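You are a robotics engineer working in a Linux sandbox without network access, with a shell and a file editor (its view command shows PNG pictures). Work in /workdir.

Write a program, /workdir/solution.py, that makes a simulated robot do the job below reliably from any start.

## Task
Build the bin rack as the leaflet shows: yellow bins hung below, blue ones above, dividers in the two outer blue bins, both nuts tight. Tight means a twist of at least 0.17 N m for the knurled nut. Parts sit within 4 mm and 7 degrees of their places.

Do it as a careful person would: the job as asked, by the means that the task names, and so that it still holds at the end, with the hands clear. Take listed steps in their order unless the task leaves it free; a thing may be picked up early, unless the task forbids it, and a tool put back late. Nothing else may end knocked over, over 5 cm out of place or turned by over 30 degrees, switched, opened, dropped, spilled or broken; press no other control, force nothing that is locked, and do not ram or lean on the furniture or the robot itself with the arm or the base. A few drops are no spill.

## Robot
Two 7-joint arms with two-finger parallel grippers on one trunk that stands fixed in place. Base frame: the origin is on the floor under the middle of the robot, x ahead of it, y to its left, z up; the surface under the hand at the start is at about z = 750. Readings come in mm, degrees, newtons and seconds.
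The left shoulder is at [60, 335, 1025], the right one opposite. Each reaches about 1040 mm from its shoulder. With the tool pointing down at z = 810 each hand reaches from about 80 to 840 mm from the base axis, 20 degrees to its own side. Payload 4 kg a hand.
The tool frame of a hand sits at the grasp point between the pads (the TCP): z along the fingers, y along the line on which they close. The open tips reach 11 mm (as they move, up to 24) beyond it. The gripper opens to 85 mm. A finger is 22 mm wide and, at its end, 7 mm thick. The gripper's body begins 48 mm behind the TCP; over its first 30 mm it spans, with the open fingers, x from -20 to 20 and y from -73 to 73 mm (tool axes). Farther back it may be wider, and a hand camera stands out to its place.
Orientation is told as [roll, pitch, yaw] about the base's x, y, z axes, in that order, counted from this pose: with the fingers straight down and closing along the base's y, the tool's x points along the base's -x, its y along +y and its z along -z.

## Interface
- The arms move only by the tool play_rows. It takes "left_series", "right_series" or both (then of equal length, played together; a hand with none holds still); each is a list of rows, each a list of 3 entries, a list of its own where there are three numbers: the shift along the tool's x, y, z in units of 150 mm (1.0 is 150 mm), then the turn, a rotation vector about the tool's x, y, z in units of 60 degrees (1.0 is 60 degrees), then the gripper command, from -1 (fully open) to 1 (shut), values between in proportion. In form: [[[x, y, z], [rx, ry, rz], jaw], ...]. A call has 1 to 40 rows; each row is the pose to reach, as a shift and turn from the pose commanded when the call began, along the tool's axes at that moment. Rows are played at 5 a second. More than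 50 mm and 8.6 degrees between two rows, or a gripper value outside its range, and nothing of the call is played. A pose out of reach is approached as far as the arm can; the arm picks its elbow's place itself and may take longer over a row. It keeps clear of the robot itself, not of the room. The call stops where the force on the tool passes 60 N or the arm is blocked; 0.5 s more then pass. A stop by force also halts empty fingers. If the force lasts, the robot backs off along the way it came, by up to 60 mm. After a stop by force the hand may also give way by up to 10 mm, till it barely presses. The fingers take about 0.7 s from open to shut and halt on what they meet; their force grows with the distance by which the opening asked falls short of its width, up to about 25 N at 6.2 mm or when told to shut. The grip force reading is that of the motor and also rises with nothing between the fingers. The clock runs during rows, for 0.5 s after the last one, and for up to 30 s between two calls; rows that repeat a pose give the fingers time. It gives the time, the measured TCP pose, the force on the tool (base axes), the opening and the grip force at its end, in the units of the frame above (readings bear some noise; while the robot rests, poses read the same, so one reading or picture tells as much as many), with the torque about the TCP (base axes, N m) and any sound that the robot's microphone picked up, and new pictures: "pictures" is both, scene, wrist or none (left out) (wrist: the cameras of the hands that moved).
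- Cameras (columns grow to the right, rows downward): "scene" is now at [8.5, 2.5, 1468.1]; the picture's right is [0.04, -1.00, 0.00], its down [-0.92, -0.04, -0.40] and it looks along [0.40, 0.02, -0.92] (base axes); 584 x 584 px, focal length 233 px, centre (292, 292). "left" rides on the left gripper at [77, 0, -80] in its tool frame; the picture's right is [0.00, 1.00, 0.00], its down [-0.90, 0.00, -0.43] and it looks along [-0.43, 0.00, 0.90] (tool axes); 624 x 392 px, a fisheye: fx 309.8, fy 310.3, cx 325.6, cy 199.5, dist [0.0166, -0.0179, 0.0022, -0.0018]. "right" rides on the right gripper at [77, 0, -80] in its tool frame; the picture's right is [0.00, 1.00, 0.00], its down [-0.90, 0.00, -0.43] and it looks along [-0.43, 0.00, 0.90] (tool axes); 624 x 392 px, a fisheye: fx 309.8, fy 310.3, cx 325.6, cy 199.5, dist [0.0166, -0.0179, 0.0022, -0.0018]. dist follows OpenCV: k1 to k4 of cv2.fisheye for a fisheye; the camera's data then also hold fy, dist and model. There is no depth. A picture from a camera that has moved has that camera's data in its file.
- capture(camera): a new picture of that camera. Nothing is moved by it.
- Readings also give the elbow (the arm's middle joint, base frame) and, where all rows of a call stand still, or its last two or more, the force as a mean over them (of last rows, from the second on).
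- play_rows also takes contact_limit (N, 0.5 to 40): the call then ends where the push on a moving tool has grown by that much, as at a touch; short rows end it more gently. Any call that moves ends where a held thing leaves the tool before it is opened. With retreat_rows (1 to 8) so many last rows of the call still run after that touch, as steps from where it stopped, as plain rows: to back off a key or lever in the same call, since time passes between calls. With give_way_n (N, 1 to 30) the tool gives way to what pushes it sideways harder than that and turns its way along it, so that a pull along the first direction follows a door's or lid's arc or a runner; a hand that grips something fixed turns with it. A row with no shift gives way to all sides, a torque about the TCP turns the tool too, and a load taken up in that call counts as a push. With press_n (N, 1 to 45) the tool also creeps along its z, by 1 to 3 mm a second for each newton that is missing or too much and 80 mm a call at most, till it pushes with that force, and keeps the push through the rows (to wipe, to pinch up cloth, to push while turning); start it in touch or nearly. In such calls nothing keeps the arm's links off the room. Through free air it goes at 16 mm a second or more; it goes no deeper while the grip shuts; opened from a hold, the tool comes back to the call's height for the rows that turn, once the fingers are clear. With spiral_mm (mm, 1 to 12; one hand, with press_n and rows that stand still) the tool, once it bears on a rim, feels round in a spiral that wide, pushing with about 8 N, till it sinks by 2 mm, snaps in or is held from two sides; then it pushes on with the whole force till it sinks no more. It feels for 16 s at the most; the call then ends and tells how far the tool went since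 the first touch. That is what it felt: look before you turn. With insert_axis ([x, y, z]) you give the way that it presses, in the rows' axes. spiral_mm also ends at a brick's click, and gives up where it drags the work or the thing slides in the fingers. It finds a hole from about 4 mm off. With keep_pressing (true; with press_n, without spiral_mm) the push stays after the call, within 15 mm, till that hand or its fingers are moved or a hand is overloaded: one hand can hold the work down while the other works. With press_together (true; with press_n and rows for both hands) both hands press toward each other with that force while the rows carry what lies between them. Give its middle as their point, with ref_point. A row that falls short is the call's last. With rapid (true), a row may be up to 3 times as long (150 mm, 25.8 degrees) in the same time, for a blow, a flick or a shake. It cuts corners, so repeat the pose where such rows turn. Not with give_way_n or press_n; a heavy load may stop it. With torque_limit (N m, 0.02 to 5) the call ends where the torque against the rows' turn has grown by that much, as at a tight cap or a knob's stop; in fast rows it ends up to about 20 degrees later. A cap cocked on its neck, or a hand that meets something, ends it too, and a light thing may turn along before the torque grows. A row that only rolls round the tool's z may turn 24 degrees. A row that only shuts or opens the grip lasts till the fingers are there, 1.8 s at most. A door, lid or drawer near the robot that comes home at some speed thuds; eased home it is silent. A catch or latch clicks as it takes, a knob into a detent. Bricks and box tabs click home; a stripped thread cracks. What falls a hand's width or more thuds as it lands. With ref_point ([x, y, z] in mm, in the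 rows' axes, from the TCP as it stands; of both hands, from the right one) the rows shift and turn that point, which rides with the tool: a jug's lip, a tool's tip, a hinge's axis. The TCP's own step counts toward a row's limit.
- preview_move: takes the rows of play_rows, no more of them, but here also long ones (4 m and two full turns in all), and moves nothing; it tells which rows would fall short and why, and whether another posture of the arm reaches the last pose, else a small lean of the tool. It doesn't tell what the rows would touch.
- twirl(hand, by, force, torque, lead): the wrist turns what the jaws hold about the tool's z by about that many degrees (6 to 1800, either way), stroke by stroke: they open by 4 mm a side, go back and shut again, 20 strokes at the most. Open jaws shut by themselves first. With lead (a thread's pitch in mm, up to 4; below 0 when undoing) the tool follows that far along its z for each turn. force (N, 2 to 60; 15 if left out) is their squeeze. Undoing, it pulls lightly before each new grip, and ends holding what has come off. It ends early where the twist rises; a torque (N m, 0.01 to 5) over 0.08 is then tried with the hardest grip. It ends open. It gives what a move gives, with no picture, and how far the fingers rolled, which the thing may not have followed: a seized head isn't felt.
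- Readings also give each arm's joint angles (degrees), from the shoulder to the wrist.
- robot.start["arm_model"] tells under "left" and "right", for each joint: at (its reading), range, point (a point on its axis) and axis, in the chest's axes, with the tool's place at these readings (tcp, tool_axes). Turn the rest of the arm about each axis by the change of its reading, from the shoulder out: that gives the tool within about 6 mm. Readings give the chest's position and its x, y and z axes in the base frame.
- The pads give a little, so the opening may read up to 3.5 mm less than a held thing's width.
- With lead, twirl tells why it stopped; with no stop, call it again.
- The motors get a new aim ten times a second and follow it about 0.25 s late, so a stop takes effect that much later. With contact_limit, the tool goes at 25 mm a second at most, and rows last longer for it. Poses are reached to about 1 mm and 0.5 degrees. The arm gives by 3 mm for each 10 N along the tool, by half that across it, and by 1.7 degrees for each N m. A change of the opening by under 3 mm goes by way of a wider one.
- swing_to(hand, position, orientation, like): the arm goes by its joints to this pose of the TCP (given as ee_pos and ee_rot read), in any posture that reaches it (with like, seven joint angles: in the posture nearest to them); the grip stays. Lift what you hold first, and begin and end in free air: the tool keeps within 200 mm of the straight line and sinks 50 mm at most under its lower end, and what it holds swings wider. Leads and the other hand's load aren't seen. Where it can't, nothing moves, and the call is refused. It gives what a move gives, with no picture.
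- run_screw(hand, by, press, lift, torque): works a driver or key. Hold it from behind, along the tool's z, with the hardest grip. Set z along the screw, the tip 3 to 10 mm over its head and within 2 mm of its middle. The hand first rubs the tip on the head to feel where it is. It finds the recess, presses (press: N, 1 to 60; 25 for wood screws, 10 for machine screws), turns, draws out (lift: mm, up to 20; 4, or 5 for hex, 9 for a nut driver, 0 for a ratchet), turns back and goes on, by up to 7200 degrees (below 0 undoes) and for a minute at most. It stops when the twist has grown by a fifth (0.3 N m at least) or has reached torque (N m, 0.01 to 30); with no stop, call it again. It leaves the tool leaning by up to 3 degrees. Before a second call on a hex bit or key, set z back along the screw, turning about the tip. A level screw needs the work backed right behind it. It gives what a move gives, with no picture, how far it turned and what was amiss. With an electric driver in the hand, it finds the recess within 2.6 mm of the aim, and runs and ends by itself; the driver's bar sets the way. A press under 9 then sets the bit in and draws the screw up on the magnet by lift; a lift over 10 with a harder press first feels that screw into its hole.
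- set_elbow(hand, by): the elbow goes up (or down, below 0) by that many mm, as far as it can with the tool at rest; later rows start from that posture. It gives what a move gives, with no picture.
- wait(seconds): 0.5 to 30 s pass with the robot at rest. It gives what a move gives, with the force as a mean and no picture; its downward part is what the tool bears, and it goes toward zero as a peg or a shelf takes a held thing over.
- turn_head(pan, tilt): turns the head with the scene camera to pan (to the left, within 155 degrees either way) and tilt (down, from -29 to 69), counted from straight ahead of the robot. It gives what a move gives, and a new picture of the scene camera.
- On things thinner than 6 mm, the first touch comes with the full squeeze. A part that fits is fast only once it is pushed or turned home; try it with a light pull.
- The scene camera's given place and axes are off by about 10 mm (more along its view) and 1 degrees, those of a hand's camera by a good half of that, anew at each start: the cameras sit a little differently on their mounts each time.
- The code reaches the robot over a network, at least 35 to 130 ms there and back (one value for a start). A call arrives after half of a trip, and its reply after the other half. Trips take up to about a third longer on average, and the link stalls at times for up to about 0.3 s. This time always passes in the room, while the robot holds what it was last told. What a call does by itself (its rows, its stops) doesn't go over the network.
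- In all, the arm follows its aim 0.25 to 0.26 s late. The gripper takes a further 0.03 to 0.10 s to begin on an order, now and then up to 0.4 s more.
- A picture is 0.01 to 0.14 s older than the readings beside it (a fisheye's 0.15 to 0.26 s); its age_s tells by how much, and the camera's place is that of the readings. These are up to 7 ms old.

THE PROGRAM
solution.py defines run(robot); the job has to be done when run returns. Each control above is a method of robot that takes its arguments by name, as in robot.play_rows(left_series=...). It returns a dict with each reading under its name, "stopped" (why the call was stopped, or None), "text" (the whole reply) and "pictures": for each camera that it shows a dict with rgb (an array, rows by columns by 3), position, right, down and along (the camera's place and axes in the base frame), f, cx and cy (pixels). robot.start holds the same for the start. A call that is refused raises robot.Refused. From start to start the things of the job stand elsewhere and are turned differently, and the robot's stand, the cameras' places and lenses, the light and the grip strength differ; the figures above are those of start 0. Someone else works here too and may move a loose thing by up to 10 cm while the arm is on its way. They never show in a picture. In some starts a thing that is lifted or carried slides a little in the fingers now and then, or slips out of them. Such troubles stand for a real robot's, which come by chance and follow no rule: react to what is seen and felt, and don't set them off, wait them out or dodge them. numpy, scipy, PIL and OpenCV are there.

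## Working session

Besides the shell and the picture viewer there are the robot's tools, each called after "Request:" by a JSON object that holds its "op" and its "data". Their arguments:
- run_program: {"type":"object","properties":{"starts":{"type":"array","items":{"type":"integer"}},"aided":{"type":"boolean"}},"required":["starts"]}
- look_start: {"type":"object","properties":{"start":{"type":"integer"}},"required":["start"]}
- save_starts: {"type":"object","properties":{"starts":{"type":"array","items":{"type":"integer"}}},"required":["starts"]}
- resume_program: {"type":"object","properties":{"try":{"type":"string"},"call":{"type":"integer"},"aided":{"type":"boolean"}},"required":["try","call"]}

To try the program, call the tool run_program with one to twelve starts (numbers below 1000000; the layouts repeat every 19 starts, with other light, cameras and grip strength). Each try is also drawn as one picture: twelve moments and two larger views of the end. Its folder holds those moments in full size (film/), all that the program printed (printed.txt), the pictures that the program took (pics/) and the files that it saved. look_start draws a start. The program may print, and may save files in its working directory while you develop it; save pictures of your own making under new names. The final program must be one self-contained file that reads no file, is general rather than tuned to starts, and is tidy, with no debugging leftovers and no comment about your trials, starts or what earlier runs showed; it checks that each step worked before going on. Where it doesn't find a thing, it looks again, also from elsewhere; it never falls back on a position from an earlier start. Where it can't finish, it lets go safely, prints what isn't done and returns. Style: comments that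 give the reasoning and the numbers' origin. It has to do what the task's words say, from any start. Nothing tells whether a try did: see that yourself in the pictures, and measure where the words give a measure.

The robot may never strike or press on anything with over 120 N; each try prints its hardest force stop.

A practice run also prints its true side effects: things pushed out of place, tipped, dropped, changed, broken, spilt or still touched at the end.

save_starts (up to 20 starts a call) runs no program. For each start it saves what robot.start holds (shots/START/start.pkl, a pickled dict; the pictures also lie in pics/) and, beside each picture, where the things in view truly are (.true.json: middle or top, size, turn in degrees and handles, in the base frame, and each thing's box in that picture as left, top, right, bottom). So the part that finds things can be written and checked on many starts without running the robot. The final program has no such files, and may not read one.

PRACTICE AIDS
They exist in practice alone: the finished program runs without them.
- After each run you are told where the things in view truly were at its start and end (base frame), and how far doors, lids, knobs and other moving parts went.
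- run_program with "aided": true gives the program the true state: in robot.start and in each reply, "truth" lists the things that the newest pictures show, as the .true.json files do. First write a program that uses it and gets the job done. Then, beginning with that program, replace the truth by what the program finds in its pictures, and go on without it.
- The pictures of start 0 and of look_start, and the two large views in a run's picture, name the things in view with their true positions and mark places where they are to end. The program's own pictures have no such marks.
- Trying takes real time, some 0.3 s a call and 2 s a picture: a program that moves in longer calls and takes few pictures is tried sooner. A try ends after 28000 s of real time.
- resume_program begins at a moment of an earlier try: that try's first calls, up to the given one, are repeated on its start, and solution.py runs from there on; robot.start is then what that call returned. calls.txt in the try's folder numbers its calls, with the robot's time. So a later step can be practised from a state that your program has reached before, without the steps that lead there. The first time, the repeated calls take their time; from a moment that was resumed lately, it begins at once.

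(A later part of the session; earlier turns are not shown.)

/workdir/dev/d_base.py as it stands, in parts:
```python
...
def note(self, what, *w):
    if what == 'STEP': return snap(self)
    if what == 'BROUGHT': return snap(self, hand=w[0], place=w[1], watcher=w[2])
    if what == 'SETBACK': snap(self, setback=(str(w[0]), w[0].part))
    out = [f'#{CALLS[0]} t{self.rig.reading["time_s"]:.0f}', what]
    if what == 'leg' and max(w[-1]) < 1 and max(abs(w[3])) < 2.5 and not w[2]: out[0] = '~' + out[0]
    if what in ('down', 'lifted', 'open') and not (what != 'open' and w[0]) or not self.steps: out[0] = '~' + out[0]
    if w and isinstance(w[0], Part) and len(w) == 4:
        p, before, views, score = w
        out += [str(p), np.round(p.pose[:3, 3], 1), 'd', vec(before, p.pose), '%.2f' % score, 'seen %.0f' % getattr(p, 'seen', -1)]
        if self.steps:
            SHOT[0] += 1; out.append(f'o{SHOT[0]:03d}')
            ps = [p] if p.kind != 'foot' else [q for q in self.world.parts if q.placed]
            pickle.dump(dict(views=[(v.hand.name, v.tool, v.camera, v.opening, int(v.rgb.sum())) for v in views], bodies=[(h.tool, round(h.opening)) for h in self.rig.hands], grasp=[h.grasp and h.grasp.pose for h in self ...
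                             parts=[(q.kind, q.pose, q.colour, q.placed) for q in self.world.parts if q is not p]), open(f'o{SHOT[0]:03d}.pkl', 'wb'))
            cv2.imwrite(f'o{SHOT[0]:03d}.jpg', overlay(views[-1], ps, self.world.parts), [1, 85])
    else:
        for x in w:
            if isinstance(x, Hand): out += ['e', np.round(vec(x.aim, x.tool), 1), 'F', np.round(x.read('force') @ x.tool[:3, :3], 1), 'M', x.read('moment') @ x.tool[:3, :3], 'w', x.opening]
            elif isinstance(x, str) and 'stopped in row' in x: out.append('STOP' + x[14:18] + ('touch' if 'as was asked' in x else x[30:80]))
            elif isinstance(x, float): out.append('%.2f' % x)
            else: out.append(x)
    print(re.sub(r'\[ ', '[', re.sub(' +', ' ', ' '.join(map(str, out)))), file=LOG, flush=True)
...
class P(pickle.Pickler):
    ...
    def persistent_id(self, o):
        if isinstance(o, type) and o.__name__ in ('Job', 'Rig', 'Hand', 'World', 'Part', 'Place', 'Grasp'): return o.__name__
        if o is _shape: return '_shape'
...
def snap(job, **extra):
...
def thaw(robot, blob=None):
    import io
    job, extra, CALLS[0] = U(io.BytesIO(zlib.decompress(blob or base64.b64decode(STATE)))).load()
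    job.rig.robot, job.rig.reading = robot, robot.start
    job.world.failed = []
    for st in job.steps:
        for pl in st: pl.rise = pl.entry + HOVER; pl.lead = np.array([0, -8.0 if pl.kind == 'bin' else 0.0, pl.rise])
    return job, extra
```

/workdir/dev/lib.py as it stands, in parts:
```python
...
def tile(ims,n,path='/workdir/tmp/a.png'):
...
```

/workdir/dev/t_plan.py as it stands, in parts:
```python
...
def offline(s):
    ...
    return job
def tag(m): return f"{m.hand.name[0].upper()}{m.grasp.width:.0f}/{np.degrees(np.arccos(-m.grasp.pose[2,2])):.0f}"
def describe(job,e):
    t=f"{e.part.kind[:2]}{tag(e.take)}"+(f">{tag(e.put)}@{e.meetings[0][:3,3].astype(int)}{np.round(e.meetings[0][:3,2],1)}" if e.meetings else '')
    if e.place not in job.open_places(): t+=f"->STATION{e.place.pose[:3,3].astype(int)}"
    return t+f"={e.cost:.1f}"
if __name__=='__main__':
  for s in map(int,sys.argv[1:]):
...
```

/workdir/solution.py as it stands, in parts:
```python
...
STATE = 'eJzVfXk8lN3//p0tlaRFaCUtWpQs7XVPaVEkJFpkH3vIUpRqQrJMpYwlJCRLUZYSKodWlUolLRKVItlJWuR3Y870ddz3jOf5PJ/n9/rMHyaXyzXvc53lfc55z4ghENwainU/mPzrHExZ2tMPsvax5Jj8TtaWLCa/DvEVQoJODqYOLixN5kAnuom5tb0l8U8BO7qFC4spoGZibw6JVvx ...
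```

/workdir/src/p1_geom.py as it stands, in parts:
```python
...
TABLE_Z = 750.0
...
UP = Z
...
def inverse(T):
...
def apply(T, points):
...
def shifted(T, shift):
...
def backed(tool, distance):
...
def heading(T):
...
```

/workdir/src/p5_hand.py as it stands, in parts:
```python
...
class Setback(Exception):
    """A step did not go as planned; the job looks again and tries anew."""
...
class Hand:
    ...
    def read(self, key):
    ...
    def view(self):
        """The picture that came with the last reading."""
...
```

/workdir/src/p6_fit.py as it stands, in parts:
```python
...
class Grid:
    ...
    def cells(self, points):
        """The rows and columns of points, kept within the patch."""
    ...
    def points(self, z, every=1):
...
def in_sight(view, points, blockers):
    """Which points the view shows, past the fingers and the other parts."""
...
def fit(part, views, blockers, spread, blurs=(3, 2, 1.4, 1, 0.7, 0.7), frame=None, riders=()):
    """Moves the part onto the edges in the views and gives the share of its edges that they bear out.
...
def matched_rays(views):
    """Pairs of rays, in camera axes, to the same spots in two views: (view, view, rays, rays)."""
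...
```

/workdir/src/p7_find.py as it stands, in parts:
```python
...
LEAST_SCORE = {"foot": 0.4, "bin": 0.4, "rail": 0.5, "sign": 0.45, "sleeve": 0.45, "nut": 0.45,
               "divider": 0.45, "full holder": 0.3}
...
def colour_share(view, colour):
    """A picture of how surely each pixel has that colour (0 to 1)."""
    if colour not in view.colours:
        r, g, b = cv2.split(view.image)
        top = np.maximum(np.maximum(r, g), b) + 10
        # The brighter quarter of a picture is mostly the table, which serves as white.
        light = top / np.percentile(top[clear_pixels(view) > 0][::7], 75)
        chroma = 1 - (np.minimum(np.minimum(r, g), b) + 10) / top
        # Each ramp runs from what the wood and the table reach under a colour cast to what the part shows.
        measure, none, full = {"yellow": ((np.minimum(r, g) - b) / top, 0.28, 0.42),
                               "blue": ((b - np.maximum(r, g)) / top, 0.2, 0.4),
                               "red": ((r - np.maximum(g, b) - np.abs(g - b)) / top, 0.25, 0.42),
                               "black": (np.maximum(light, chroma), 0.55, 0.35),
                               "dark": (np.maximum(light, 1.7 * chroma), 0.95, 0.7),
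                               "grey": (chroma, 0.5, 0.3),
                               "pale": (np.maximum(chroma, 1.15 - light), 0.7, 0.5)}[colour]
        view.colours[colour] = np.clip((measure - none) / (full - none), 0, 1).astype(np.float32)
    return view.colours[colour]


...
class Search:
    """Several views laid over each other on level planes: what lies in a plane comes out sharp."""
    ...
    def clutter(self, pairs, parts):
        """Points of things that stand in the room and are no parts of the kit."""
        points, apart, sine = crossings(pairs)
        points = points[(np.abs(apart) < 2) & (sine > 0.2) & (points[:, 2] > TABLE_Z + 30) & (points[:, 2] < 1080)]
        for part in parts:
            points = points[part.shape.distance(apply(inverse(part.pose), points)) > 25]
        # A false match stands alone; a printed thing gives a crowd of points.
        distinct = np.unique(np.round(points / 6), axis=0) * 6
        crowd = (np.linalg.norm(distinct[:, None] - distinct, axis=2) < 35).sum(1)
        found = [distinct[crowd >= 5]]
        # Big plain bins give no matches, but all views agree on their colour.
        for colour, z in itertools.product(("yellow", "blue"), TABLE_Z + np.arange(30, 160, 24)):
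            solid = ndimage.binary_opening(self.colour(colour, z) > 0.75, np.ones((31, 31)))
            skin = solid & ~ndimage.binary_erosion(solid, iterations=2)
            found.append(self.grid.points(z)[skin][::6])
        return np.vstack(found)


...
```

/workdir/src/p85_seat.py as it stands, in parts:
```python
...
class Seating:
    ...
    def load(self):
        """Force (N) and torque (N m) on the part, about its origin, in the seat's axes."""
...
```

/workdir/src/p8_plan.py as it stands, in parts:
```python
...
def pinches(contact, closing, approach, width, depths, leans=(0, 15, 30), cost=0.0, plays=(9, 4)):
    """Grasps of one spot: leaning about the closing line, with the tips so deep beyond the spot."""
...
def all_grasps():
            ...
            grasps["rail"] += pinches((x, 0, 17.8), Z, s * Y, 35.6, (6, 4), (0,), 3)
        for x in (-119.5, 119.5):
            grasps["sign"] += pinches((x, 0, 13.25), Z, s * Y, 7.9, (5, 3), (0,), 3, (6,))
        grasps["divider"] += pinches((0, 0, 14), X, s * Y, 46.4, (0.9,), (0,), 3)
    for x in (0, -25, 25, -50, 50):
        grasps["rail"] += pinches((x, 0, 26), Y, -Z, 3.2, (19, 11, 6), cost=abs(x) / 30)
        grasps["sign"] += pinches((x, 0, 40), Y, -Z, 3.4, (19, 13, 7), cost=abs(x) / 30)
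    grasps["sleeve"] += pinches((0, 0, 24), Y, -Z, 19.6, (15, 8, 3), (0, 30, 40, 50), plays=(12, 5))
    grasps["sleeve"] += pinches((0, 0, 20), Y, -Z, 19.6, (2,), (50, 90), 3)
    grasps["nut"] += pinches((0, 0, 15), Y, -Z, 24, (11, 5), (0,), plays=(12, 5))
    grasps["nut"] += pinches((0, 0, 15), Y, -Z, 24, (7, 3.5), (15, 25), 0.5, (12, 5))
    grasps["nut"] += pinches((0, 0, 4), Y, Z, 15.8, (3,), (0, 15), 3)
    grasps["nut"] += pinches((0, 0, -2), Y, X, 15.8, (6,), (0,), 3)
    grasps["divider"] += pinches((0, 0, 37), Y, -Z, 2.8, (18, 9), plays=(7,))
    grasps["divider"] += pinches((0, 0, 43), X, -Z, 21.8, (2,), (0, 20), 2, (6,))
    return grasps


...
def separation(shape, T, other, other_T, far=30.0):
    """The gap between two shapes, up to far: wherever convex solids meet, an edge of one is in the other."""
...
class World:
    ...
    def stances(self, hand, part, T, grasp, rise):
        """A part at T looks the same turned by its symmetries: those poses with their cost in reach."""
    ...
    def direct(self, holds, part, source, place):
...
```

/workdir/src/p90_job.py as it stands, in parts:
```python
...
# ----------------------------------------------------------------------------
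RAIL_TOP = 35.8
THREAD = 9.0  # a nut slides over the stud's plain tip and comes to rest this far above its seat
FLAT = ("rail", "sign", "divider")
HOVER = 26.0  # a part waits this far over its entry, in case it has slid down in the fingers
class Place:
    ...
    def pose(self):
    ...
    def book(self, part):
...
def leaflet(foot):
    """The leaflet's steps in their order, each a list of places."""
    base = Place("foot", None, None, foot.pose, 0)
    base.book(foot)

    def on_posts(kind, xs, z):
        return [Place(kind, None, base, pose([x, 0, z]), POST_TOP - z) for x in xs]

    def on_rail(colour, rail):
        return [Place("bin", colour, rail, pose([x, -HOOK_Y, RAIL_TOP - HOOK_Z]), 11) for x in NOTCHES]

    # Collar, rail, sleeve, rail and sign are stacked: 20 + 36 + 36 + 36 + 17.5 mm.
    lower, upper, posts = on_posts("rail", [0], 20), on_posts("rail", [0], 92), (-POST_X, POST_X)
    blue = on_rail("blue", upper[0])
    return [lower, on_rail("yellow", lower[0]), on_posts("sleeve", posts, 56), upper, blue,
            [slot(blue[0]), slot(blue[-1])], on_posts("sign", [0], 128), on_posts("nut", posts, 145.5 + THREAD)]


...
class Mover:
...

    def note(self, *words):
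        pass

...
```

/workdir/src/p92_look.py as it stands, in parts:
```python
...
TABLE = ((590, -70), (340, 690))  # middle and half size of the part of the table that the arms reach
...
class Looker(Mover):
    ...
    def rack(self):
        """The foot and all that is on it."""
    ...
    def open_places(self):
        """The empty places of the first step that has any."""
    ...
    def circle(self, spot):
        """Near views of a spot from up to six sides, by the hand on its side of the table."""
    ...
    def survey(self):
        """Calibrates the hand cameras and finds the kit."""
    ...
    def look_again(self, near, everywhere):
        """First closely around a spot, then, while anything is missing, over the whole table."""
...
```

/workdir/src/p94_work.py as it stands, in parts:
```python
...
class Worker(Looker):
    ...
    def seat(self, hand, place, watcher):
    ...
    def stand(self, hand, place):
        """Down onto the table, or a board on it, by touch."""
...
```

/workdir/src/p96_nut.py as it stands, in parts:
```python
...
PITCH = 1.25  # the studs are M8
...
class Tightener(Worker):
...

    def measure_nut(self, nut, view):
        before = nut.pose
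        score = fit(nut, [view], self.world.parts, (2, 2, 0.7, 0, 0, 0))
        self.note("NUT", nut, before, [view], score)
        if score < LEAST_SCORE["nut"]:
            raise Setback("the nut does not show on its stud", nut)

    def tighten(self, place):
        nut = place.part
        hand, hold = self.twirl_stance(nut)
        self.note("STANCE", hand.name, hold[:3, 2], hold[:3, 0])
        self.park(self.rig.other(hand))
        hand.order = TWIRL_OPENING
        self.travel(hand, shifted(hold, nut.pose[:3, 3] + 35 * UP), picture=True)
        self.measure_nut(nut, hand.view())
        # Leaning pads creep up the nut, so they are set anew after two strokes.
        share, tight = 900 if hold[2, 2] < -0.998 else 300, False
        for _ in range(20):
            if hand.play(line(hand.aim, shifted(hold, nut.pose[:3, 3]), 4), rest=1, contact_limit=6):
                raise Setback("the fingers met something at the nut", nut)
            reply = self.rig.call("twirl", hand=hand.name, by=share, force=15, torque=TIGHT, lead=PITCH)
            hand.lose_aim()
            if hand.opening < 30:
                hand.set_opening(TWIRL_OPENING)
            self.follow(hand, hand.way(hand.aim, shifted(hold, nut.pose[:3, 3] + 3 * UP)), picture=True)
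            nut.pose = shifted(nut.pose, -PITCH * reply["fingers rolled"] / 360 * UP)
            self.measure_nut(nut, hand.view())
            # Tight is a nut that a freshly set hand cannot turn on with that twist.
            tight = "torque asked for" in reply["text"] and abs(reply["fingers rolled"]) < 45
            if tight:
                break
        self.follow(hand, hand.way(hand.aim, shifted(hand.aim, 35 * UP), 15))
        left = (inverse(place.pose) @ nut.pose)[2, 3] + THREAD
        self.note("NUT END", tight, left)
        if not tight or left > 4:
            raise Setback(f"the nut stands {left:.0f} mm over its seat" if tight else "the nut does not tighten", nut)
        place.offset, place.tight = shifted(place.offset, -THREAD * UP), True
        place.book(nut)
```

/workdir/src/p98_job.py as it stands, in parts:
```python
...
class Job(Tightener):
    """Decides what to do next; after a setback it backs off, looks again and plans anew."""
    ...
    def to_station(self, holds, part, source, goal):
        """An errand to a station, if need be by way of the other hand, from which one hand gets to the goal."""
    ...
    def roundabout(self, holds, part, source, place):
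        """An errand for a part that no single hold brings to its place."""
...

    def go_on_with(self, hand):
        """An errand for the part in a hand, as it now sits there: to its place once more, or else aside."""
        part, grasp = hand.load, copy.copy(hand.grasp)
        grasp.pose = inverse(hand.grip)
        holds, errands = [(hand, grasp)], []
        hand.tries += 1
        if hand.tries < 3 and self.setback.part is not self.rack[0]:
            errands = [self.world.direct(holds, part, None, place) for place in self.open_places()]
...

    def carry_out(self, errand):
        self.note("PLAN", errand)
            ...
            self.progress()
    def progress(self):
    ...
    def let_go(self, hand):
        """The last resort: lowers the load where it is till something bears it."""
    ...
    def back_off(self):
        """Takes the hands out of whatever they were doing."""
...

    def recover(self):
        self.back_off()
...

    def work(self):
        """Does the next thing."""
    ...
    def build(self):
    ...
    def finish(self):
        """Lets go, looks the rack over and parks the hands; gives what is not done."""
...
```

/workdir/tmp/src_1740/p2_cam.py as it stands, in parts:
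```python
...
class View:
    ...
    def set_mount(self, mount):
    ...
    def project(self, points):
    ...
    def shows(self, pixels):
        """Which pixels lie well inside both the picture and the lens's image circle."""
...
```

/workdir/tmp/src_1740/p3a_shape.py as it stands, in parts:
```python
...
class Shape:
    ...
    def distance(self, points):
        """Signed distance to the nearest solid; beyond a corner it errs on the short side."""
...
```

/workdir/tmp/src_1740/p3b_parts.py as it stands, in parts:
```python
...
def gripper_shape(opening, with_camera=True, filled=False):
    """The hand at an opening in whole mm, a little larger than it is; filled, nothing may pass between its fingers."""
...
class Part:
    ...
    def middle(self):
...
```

View /workdir/tmp/a.png

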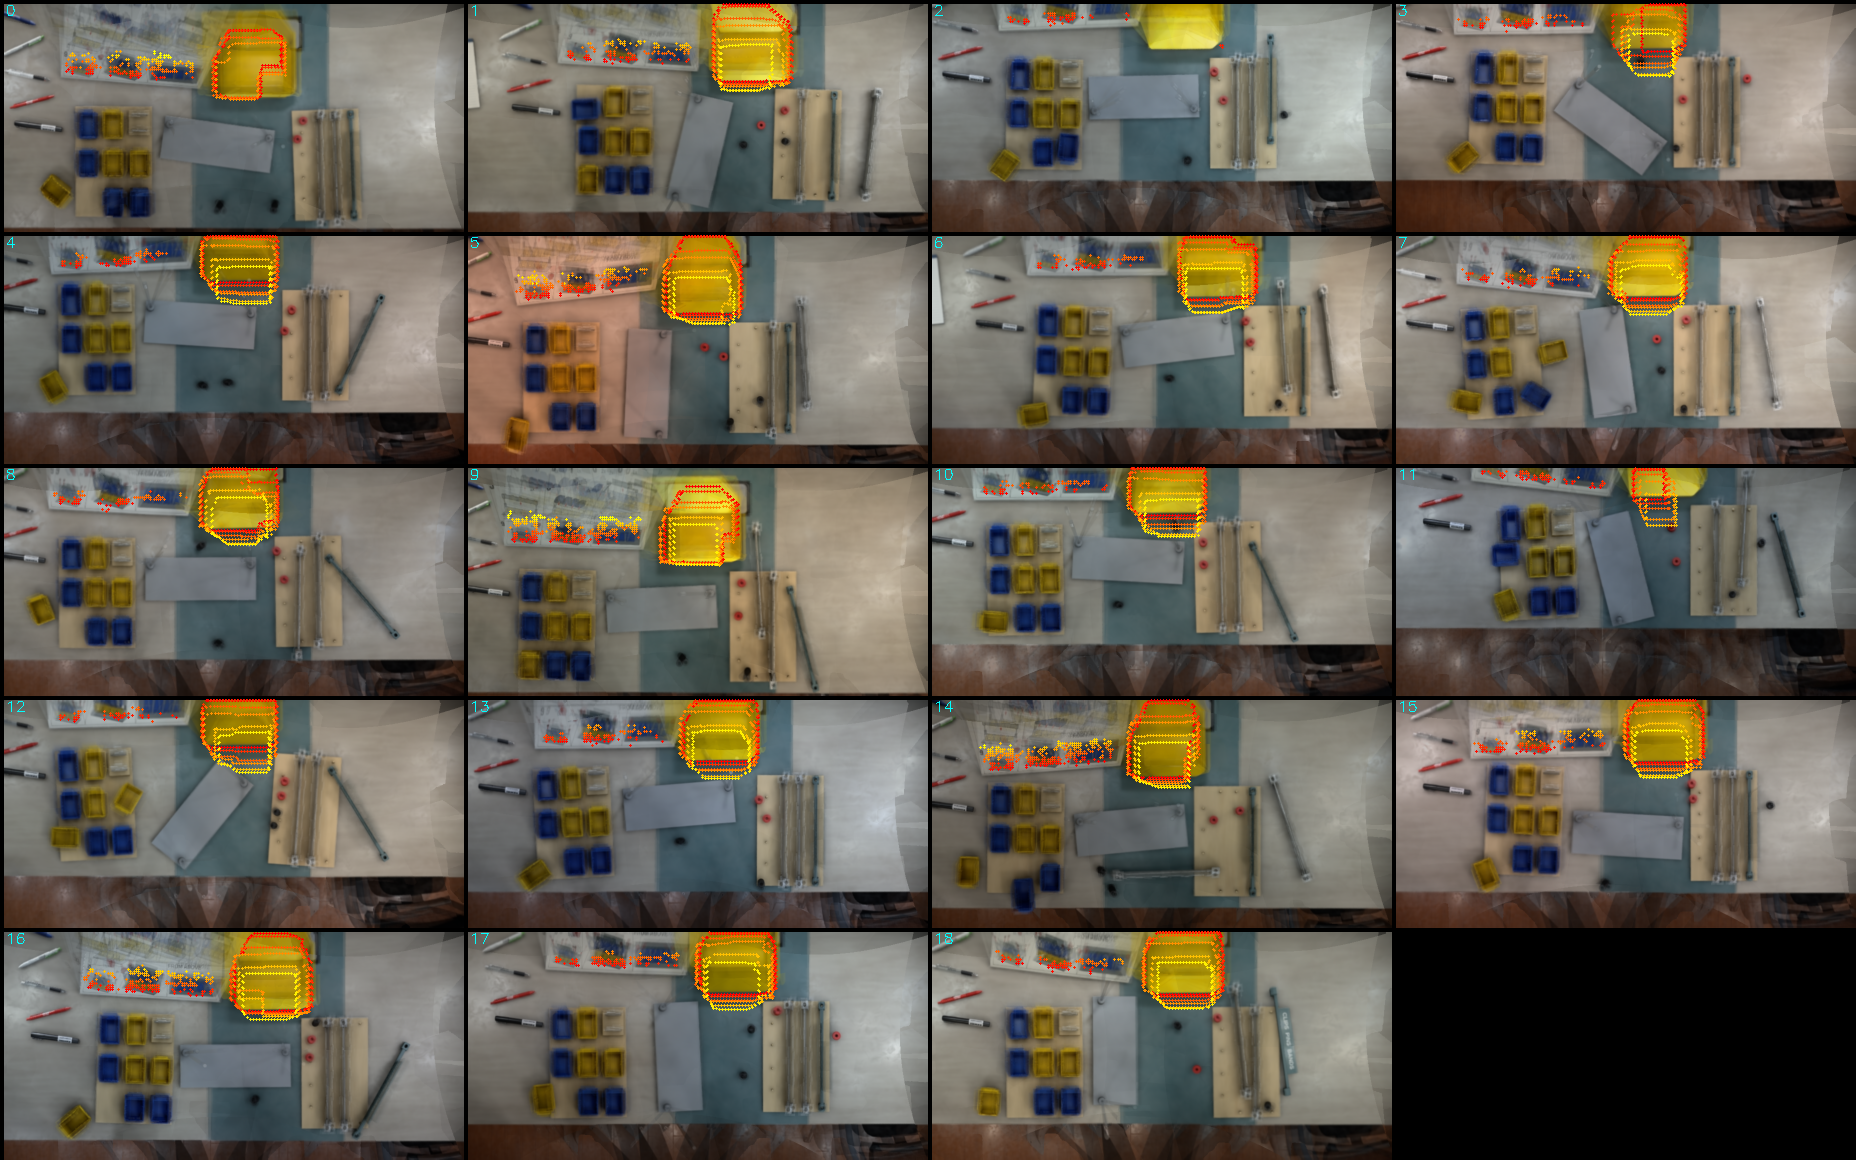

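```bash
cd /workdir; python - <<'E'
f='src/p7_find.py'; s=open(f).read()
a=s.index("        # Big plain bins give no matches"); b=s.index("        return np.vstack(found)")
s=s[:a]+'''        # Big plain bins give no matches, but all views agree on their colour.  They also agree on
        # the air in front of one, so only what is borne from below counts.
        for colour in ("yellow", "blue"):
            solid = 1
            for z in TABLE_Z + np.arange(54, 160, 24):
                solid &= (self.colour(colour, z) > 0.75).astype(np.uint8)
                solid = cv2.morphologyEx(solid, cv2.MORPH_OPEN, np.ones((21, 21)))
                found.append(self.grid.points(z)[solid > cv2.erode(solid, None, iterations=2)][::6])
'''+s[b:]
open(f,'w').write(s)
E
cat > dev/t_clut2.py <<'E'
import sys; sys.path.insert(0,'/workdir/dev')
from t_plan import *
ims=[]
for s in map(int,sys.argv[1:]):
    ps,old=pickle.load(open(f'/workdir/tmp/world{s}.pkl','rb'))
    V=survey(s); M=pickle.load(open('/workdir/tmp/mounts2.pkl','rb'))
    for h in V:
        for v in V[h]: v.set_mount(M[(s,h)])
    S=Search(V['left']+V['right'],*TABLE)
    c=S.clutter(matched_rays(V['left'])+matched_rays(V['right']),[Part(*p) for p in ps])
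    pickle.dump((ps,c),open(f'/workdir/tmp/world{s}.pkl','wb'))
    if s in (11,10,2,0):
      for v in (V['right'][5],V['right'][7],V['right'][8]):
        im=cv2.resize(v.rgb[...,::-1],None,fx=1,fy=1).copy()
        for u,z in zip(v.project(c),c[:,2]): 
            if v.shows(u): cv2.circle(im,(int(u[0]),int(u[1])),1,(255,int(np.clip((z-780)*2,0,255)),0),-1)
        ims.append(im)
tile(ims,3)
E
OMP_NUM_THREADS=1 python dev/t_clut2.py $(seq 0 18)
```

```text
(no output)
```

View /workdir/tmp/a.png

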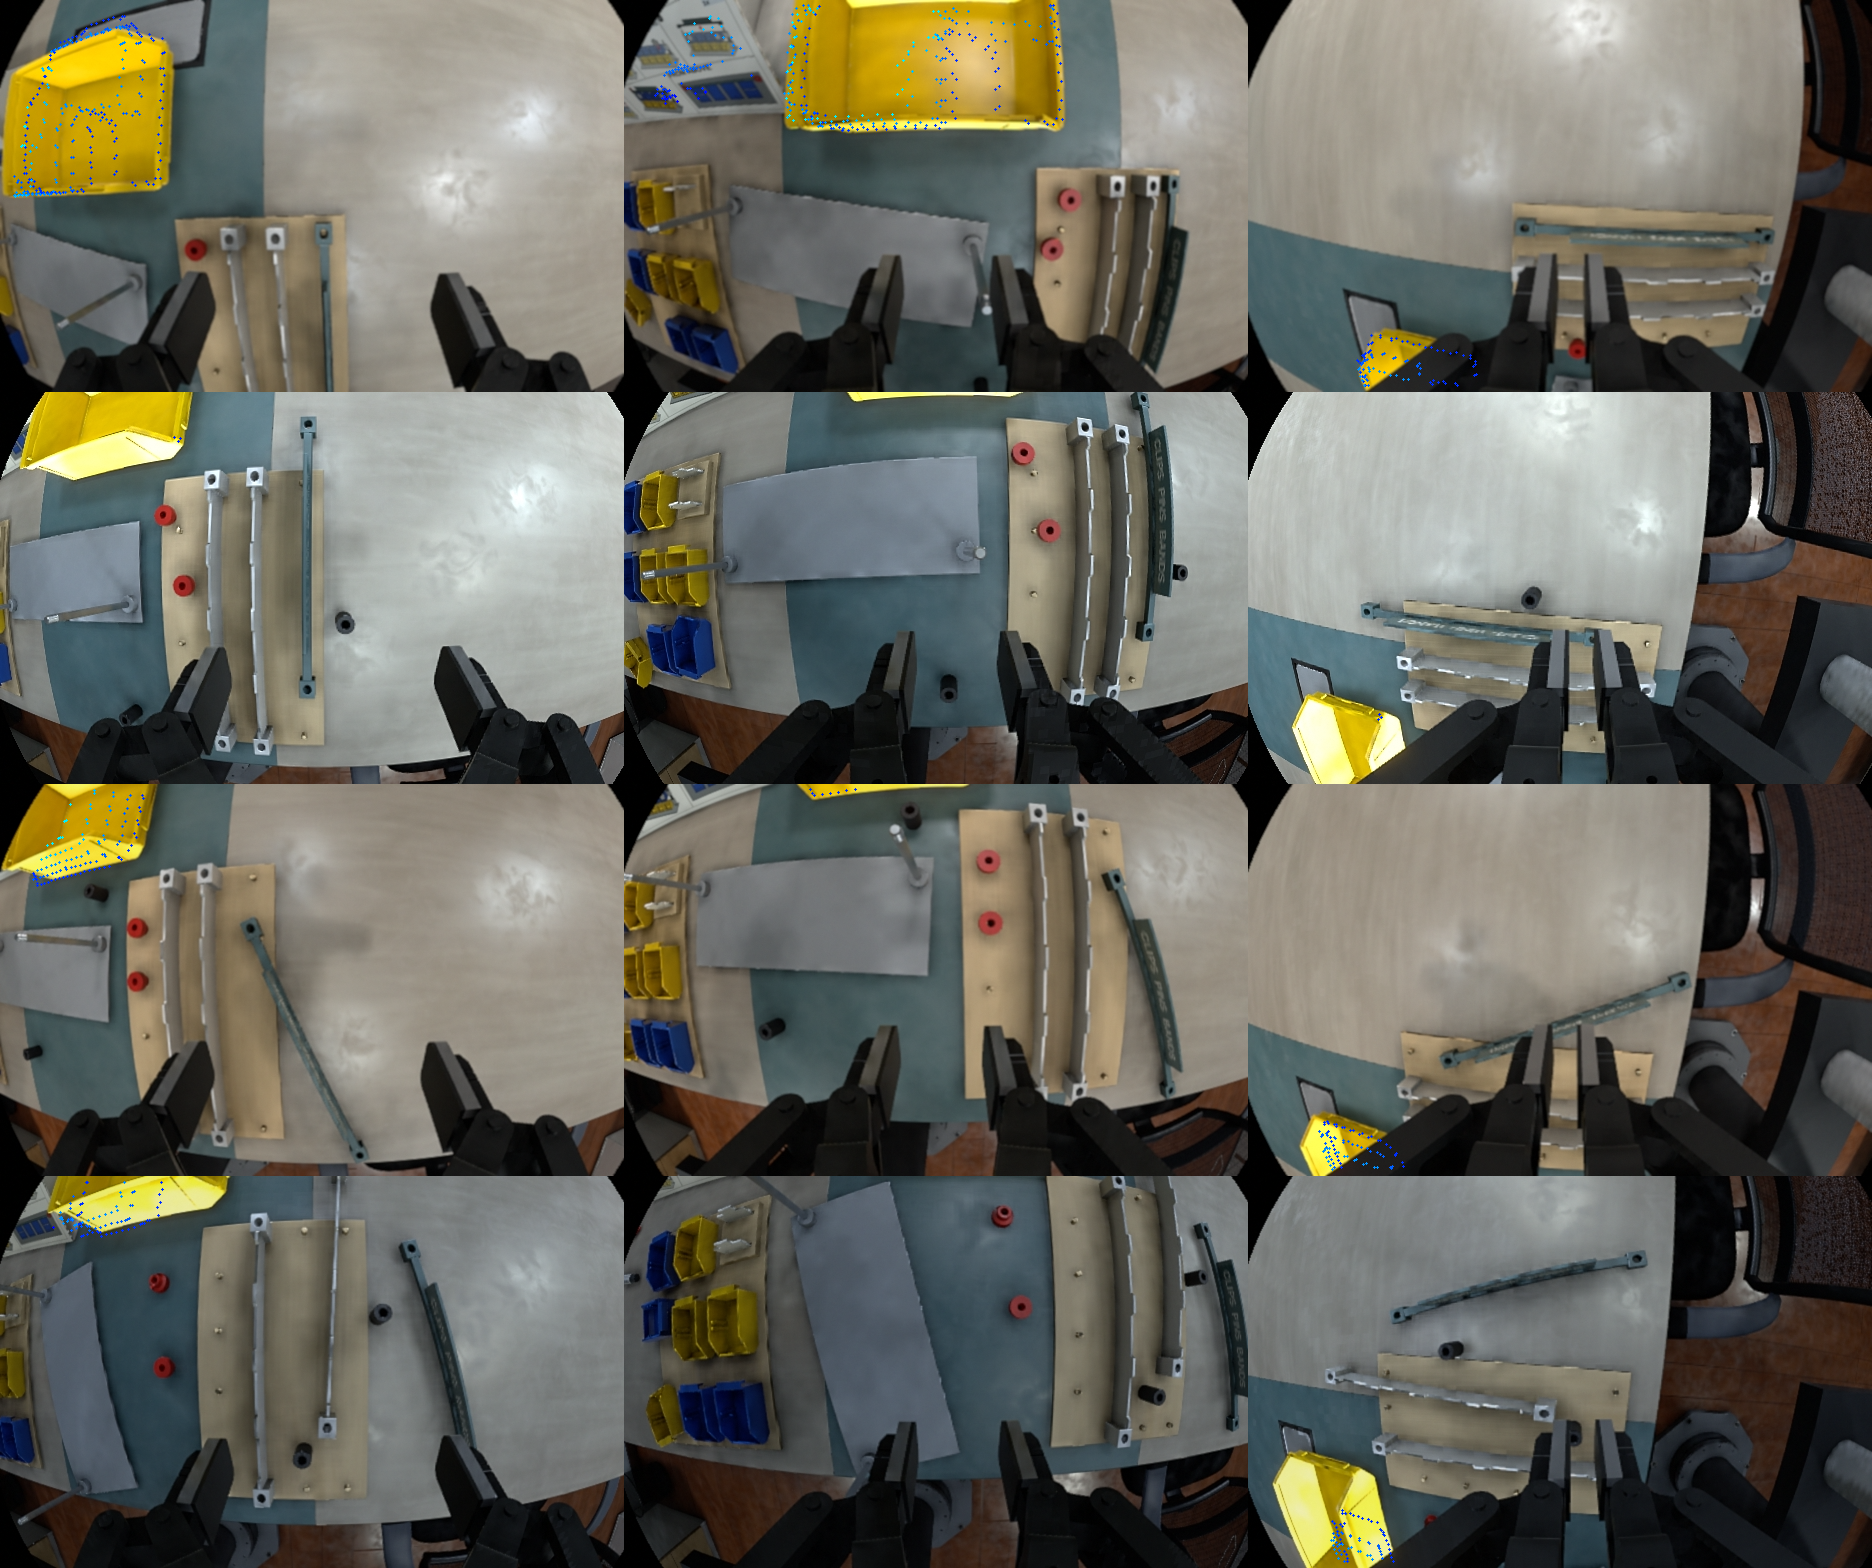

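```bash
cd /workdir; python - <<'E'
import sys; sys.path.insert(0,'/workdir/dev')
from lib import *
for s,u in ((2,(100,70)),(2,(60,40)),(11,(150,40)),(10,(90,70))):
    v=survey(s)['right'][5]; print(s,v.rgb[u[1]-1:u[1]+2,u[0]].tolist())
v=survey(0)['right'][7]; print(v.rgb[70,345])
E
python - <<'E'
f='/workdir/src/p7_find.py'; s=open(f).read()
s=s.replace('''        measure, none, full = {"yellow": ((np.minimum(r, g) - b) / top, 0.28, 0.42),''','''        glare = np.where(g > 235, 2.0, 1.0)  # overexposed, yellow turns pale
        measure, none, full = {"yellow": (glare * (np.minimum(r, g) - b) / top, 0.28, 0.42),''')
s=s.replace('''                solid &= (self.colour(colour, z) > 0.75).astype(np.uint8)
''','''                solid &= ndimage.binary_fill_holes(self.colour(colour, z) > 0.65).astype(np.uint8)
''')
s=s.replace("np.ones((21, 21))","np.ones((27, 27))")
open(f,'w').write(s)
E
OMP_NUM_THREADS=1 python dev/t_clut2.py $(seq 0 9) & OMP_NUM_THREADS=1 python dev/t_clut2.py $(seq 10 18); wait; OMP_NUM_THREADS=1 python dev/t_clut.py $(seq 0 18)
```

```text
2 [[254, 254, 156], [255, 255, 157], [255, 255, 157]]
2 [[199, 162, 1], [194, 158, 0], [194, 157, 0]]
11 [[234, 232, 147], [235, 233, 148], [235, 234, 147]]
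10 [[248, 227, 57], [248, 228, 59], [247, 228, 59]]
[229 197 126]
```

View /workdir/tmp/a.png

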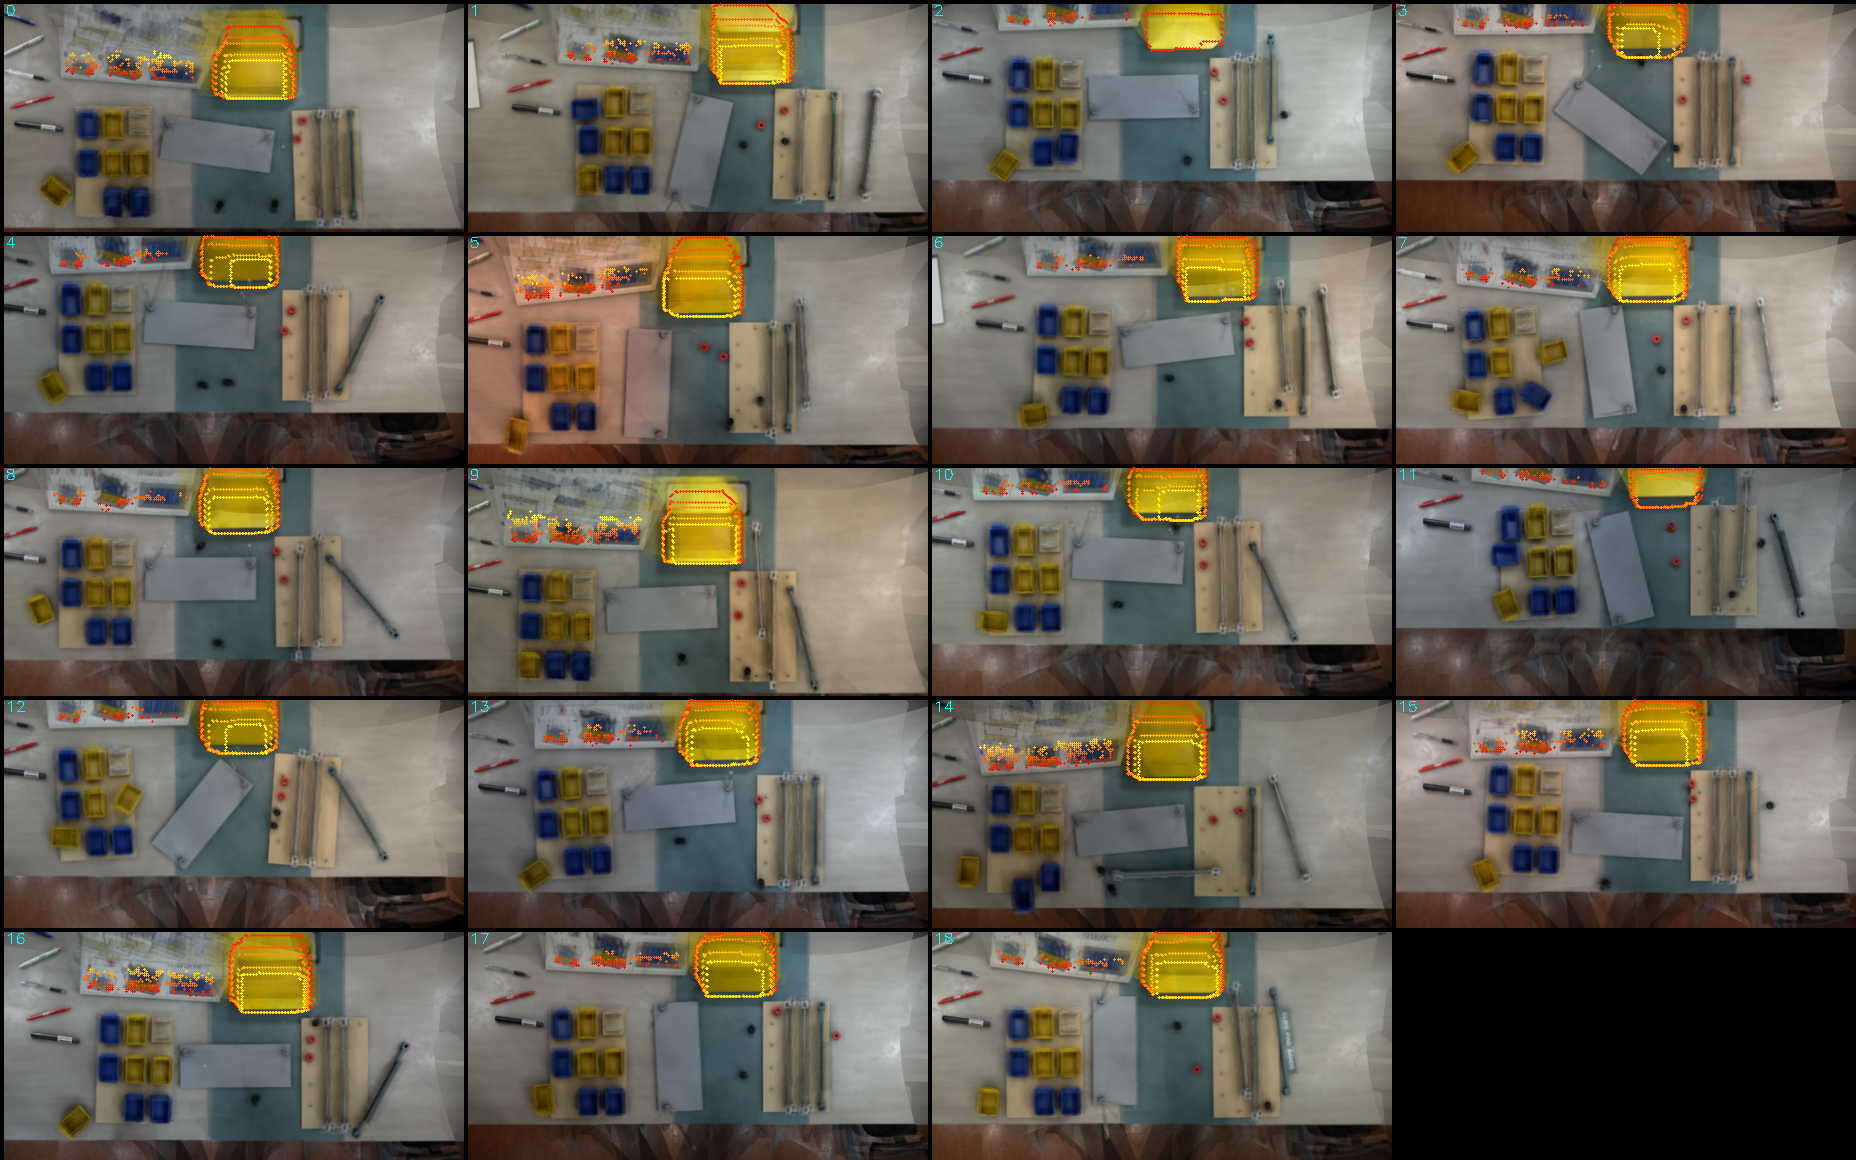

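```bash
cd /workdir; cat > dev/sub.py <<'E'
def sub(f,*pairs):
    f='/workdir/src/'+f if '/' not in f else f
    s=open(f).read()
    for a,b in zip(pairs[::2],pairs[1::2]):
        assert s.count(a)==1,(f,s.count(a),a)
        s=s.replace(a,b)
    open(f,'w').write(s)
def between(f,a,b,new):
    f='/workdir/src/'+f if '/' not in f else f
    s=open(f).read(); i=s.index(a); j=s.index(b,i) if b else len(s)
    open(f,'w').write(s[:i]+new+s[j:])
E
python - <<'E'
import sys; sys.path.insert(0,'/workdir/dev')
from sub import *
sub('p7_find.py','''            solid = 1
''','''            solid = np.ones(self.grid.size[::-1], np.uint8)
            solid[self.grid.cells(np.vstack([apply(part.pose, part.shape.points) for part in parts]))] = 0
''')
sub('p8_plan.py','''    grasps["sleeve"] += pinches((0, 0, 20), Y, -Z, 19.6, (2,), (50, 90), 3)
''','''    grasps["sleeve"] += pinches((0, 0, 24), Y, -Z, 19.6, (8, 3), (8, 17), 1, (5,))
    grasps["sleeve"] += pinches((0, 0, 20), Y, -Z, 19.6, (2,), (50, 90), 3)
''')
between('p98_job.py','    def go_on_with','    def carry_out','''    def go_on_with(self, hand, retry):
        """An errand for the part in a hand, as it now sits there: to its place once more, or else aside."""
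        part, grasp = hand.load, copy.copy(hand.grasp)
        grasp.pose = inverse(hand.grip)
        holds, places = [(hand, grasp)], self.open_places()
        hand.tries += 1
        if retry and hand.tries < 3:
            errands = [errand for place in places if (errand := self.world.direct(holds, part, None, place))]
            errand = min(errands, key=lambda e: e.cost) if errands else self.roundabout(holds, part, None, places[0])
            if errand:
                return errand
        return self.to_station(holds, part, None, None)

''')
between('p98_job.py','    def recover','    def work','''    def forget(self, part):
        for place in itertools.chain(*self.steps):
            if place.part is part:
                place.part = None
        if part in self.world.parts:
            self.world.parts.remove(part)

    def recover(self):
        """Frees the hands, then looks for what has gone astray."""
        foot, astray = self.rack[0], self.setback.part
        if astray and astray not in [foot] + [hand.load for hand in self.rig.hands]:
            self.forget(astray)
        self.back_off()
        for hand in self.rig.hands:
            if hand.load:
                part, errand = hand.load, self.go_on_with(hand, retry=astray is not foot)
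                if not errand:
                    self.let_go(hand)
                    raise Setback(f"there is no room to stand the {part} down", part)
                self.carry_out(errand)
                if part.placed:
                    return
                astray = foot
        self.look_again((astray or foot).middle, everywhere=not astray)

''')
between('p96_nut.py','    def measure_nut','    def tighten','''    def measure_nut(self, place, view):
        """The nut's place goes down the stud with it."""
        nut = place.part
        before = nut.pose = place.pose
        score = fit(nut, [view], self.world.parts, (2, 2, 0.7, 0, 0, 0))
        self.note("NUT", nut, before, [view], score)
        if score < LEAST_SCORE["nut"]:
            raise Setback("the nut does not show on its stud", nut)
        place.offset[2, 3] += nut.pose[2, 3] - place.pose[2, 3]

''')
sub('p96_nut.py','''        self.measure_nut(nut, hand.view())
        # Leaning''','''        self.measure_nut(place, hand.view())
        # Leaning''','''            nut.pose = shifted(nut.pose, -PITCH * reply["fingers rolled"] / 360 * UP)
            self.measure_nut(nut, hand.view())
''','''            place.offset[2, 3] -= PITCH * reply["fingers rolled"] / 360
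            self.measure_nut(place, hand.view())
''','''(inverse(place.pose) @ nut.pose)[2, 3] + THREAD''','''place.offset[2, 3] - STACK_TOP''',
'''        place.offset, place.tight = shifted(place.offset, -THREAD * UP), True
''','''        place.tight = True
''','''        nut = place.part
        hand, hold =''','''        nut = place.part
        nut.pose = place.pose
        hand, hold =''')
sub('p90_job.py','145.5 + THREAD','STACK_TOP + THREAD','RAIL_TOP = 35.8\n','RAIL_TOP, STACK_TOP = 35.8, 145.5\n')
sub('/workdir/dev/d_base.py',"('Job', 'Rig', 'Hand', 'World', 'Part', 'Place', 'Grasp')","('Job', 'Rig', 'Hand', 'World', 'Part', 'Place', 'Grasp', 'Errand', 'Move', 'Setback', 'Grid')",
'''    if what == 'SETBACK': snap(self, setback=(str(w[0]), w[0].part))
''','''    if what == 'PLAN': w = [describe(self, w[0])]
''','''    job.world.failed = []
    for st in job.steps:
        for pl in st: pl.rise = pl.entry + HOVER; pl.lead = np.array([0, -8.0 if pl.kind == 'bin' else 0.0, pl.rise])
''','','''def note(self''','''def tag(m): return f"{m.hand.name[0].upper()}{m.grasp.width:.0f}/{np.degrees(np.arccos(-m.grasp.pose[2,2])):.0f}"
def describe(job, e):
    t = f"{e.part} {e.part.middle.astype(int)} {tag(e.take)}" + (f">{tag(e.put)}" if e.meetings else '')
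    if e.place not in job.open_places(): t += f"->STATION{e.place.pose[:3,3].astype(int)}"
    return t + f"={e.cost:.1f}"
def note(self''')
E
cat > dev/m8.py <<'E'
def run(robot):
    if STATE: job, x = thaw(robot)
    else: job, x = Job(robot), {}
    if 'hand' in x:
        try:
            part, place = x['hand'].load, x['place']
            job.seat(x['hand'], place, x['watcher']) if place.carrier else job.stand(x['hand'], place)
            if place in job.open_places(): place.book(part); job.progress()
            job.setback = None
        except Setback as s: job.setback = s; job.note('SETBACK', s)
    job.build()
    undone = job.finish()
    print("Not done: " + "; ".join(undone) + "." if undone else "The rack is built and both nuts are tight.")
E
export OMP_NUM_THREADS=1; (python dev/t_plan.py 3 11 > tmp/p1.txt 2>&1 &  python dev/t_plan.py 10 4 > tmp/p2.txt 2>&1; wait); cat tmp/p1.txt tmp/p2.txt
```

```text
3: NONE(no hand can bring the sleeve to its place)  53s
11: biL3/0=5.9 biL54/0->STATION[ 512 -200  750]=1.0 nuR16/165>L24/25@[ 520    0 1020][ 0.   1.  -0.3]=8.1  52s
10: NONE(no hand can bring the sleeve to its place)  44s
4: raR3/30=8.8  50s
```

```bash
cd /workdir; cat > dev/t_gap.py <<'E'
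import sys; sys.path.insert(0,'/workdir/dev')
from t_plan import *
for s in (3,10):
    job=offline(s); W=job.world
    p=max([p for p in W.parts if p.kind=='sleeve'],key=lambda p:p.pose[0,3])
    for q in W.parts: 
        if np.linalg.norm(q.middle-p.middle)<250: print(q,q.pose[:3,3],heading(q.pose))
    d=np.linalg.norm((W.clutter-p.middle)[:,:2],axis=1); print(W.clutter[np.argsort(d)[:3]],p.pose[:3,3])
    res=[]
    for h,g in job.holds(p):
        if g.wide>31: continue
        for c,T in W.stances(h,p,p.pose,g,45):
            tool=T@g.pose; gr=gripper_shape(g.wide)
            ways=[(gr,backed(tool,d)) for d in (0,15,35,70)]+[(gripper_shape(round(g.width)), shifted(tool, h_ * UP)) for h_ in (20, 50, 90)]
            a=min(separation(sh,at,q.shape,q.pose) for sh,at in ways for q in W.parts if q is not p and q.kind=='foot')
            b=min(sh.distance(apply(inverse(at),W.clutter)).min() for sh,at in ways)
            res.append((min(a,b-10),a,b,c,h.name,np.degrees(np.arccos(-g.pose[2,2])),tool[:3,2].round(2),tool[:3,0].round(2),tool[2,3]))
    for r in sorted(res,key=lambda r:-r[0])[:8]: print(*[np.round(x,1) if isinstance(x,float) else x for x in r])
E
OMP_NUM_THREADS=1 python dev/t_gap.py
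```

```text
foot [603.47 -50.12 749.14] -126.90250291315095
nut [ 643.83 -241.17  755.83] -0.22659937425268192
sleeve [ 762.97 -116.08  747.37] -0.901684613537698
rail [ 608.91 -293.56  755.86] -179.95457733287236
[[ 772.75 -117.25  900.  ]
 [ 772.75 -114.25  876.  ]
 [ 772.75 -114.25  852.  ]] [ 762.97 -116.08  747.37]
-6.6 19.2 3.4 0.0 left 50.0 [ 0.78 -0.01 -0.63] [ 0.63 -0.02  0.78] 781.5
-6.6 5.7 3.4 0.0 left 50.0 [ 0.78 -0.01 -0.63] [-0.63  0.02 -0.78] 781.5
-6.6 5.7 3.4 0.0 left 50.0 [ 0.78 -0.01 -0.63] [-0.63  0.02 -0.78] 781.5
-6.6 19.2 3.4 0.0 left 50.0 [ 0.78 -0.01 -0.63] [ 0.63 -0.02  0.78] 781.5
-6.6 19.2 3.4 0.5 right 50.0 [ 0.78 -0.01 -0.63] [ 0.63 -0.02  0.78] 781.5
-6.6 5.7 3.4 0.5 right 50.0 [ 0.78 -0.01 -0.63] [-0.63  0.02 -0.78] 781.5
-6.6 5.7 3.4 0.5 right 50.0 [ 0.78 -0.01 -0.63] [-0.63  0.02 -0.78] 781.5
-6.6 19.2 3.4 0.5 right 50.0 [ 0.78 -0.01 -0.63] [ 0.63 -0.02  0.78] 781.5
foot [703.41  28.93 748.46] -93.22410393623957
nut [ 640.58 -196.2   755.73] -0.2124481983069717
nut [ 705.56 -194.66  755.77] -0.2402076103095794
sleeve [ 760.39 -113.42  747.53] 0.16964218746750637
rail [ 606.71 -249.68  755.12] 1.3711848462597913
rail [ 607.85 -298.19  755.31] 1.368822150445939
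[[ 775.75 -114.25  900.  ]
 [ 775.75 -111.25  852.  ]
 [ 775.75 -111.25  804.  ]] [ 760.39 -113.42  747.53]
-10.0 -4.2 -0.0 0.0 right 50.0 [ 0.55 -0.53 -0.64] [ 0.45 -0.46  0.76] 782.0
-10.0 -4.2 -0.0 0.0 right 50.0 [ 0.55 -0.53 -0.64] [-0.45  0.46 -0.76] 782.0
-10.0 -4.2 -0.0 0.0 right 50.0 [ 0.55 -0.53 -0.64] [-0.45  0.46 -0.76] 782.0
-10.0 -4.2 -0.0 0.0 right 50.0 [ 0.55 -0.53 -0.64] [ 0.45 -0.46  0.76] 782.0
-11.4 -7.7 -1.4 0.0 right 40.0 [ 0.46 -0.45 -0.77] [ 0.54 -0.55  0.64] 784.2
-11.4 -7.2 -1.4 0.0 right 40.0 [ 0.46 -0.45 -0.77] [ 0.54 -0.55  0.64] 788.0
-11.4 -7.7 -1.4 0.0 right 40.0 [ 0.46 -0.45 -0.77] [-0.54  0.55 -0.64] 784.2
-11.4 -7.2 -1.4 0.0 right 40.0 [ 0.46 -0.45 -0.77] [-0.54  0.55 -0.64] 788.0
```

```bash
cd /workdir; cat > dev/t_tub.py <<'E'
import sys; sys.path.insert(0,'/workdir/dev')
from t_plan import *
M=pickle.load(open('/workdir/tmp/mounts2.pkl','rb')); ims=[]
for s,c in ((10,(850,-130,800)),(3,(850,-130,800)),(9,(740,-130,800)),(14,(760,-100,800))):
    V=survey(s)
    for h in V:
        for v in V[h]: v.set_mount(M[(s,h)])
    c=np.array(c,float); vs=[v for v in V['left']+V['right'] if in_sight(v,c[None],[])[0]]
    vs.sort(key=lambda v:np.linalg.norm(v.project(c[None])[0]-v.centre)/300+np.linalg.norm(v.eye-c)/500)
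    for v in vs[:4]:
        u=v.project(c[None])[0].astype(int); im=np.pad(v.rgb[...,::-1],((150,150),(150,150),(0,0)))[u[1]+30:u[1]+270,u[0]+30:u[0]+270]
        im=cv2.resize(im,None,fx=1.8,fy=1.8); cv2.putText(im,f'{s} {v.eye.astype(int)}',(5,15),0,.5,(255,255,0),1); ims.append(im)
tile(ims,4)
E
OMP_NUM_THREADS=1 python dev/t_tub.py
```

```text
(no output)
```

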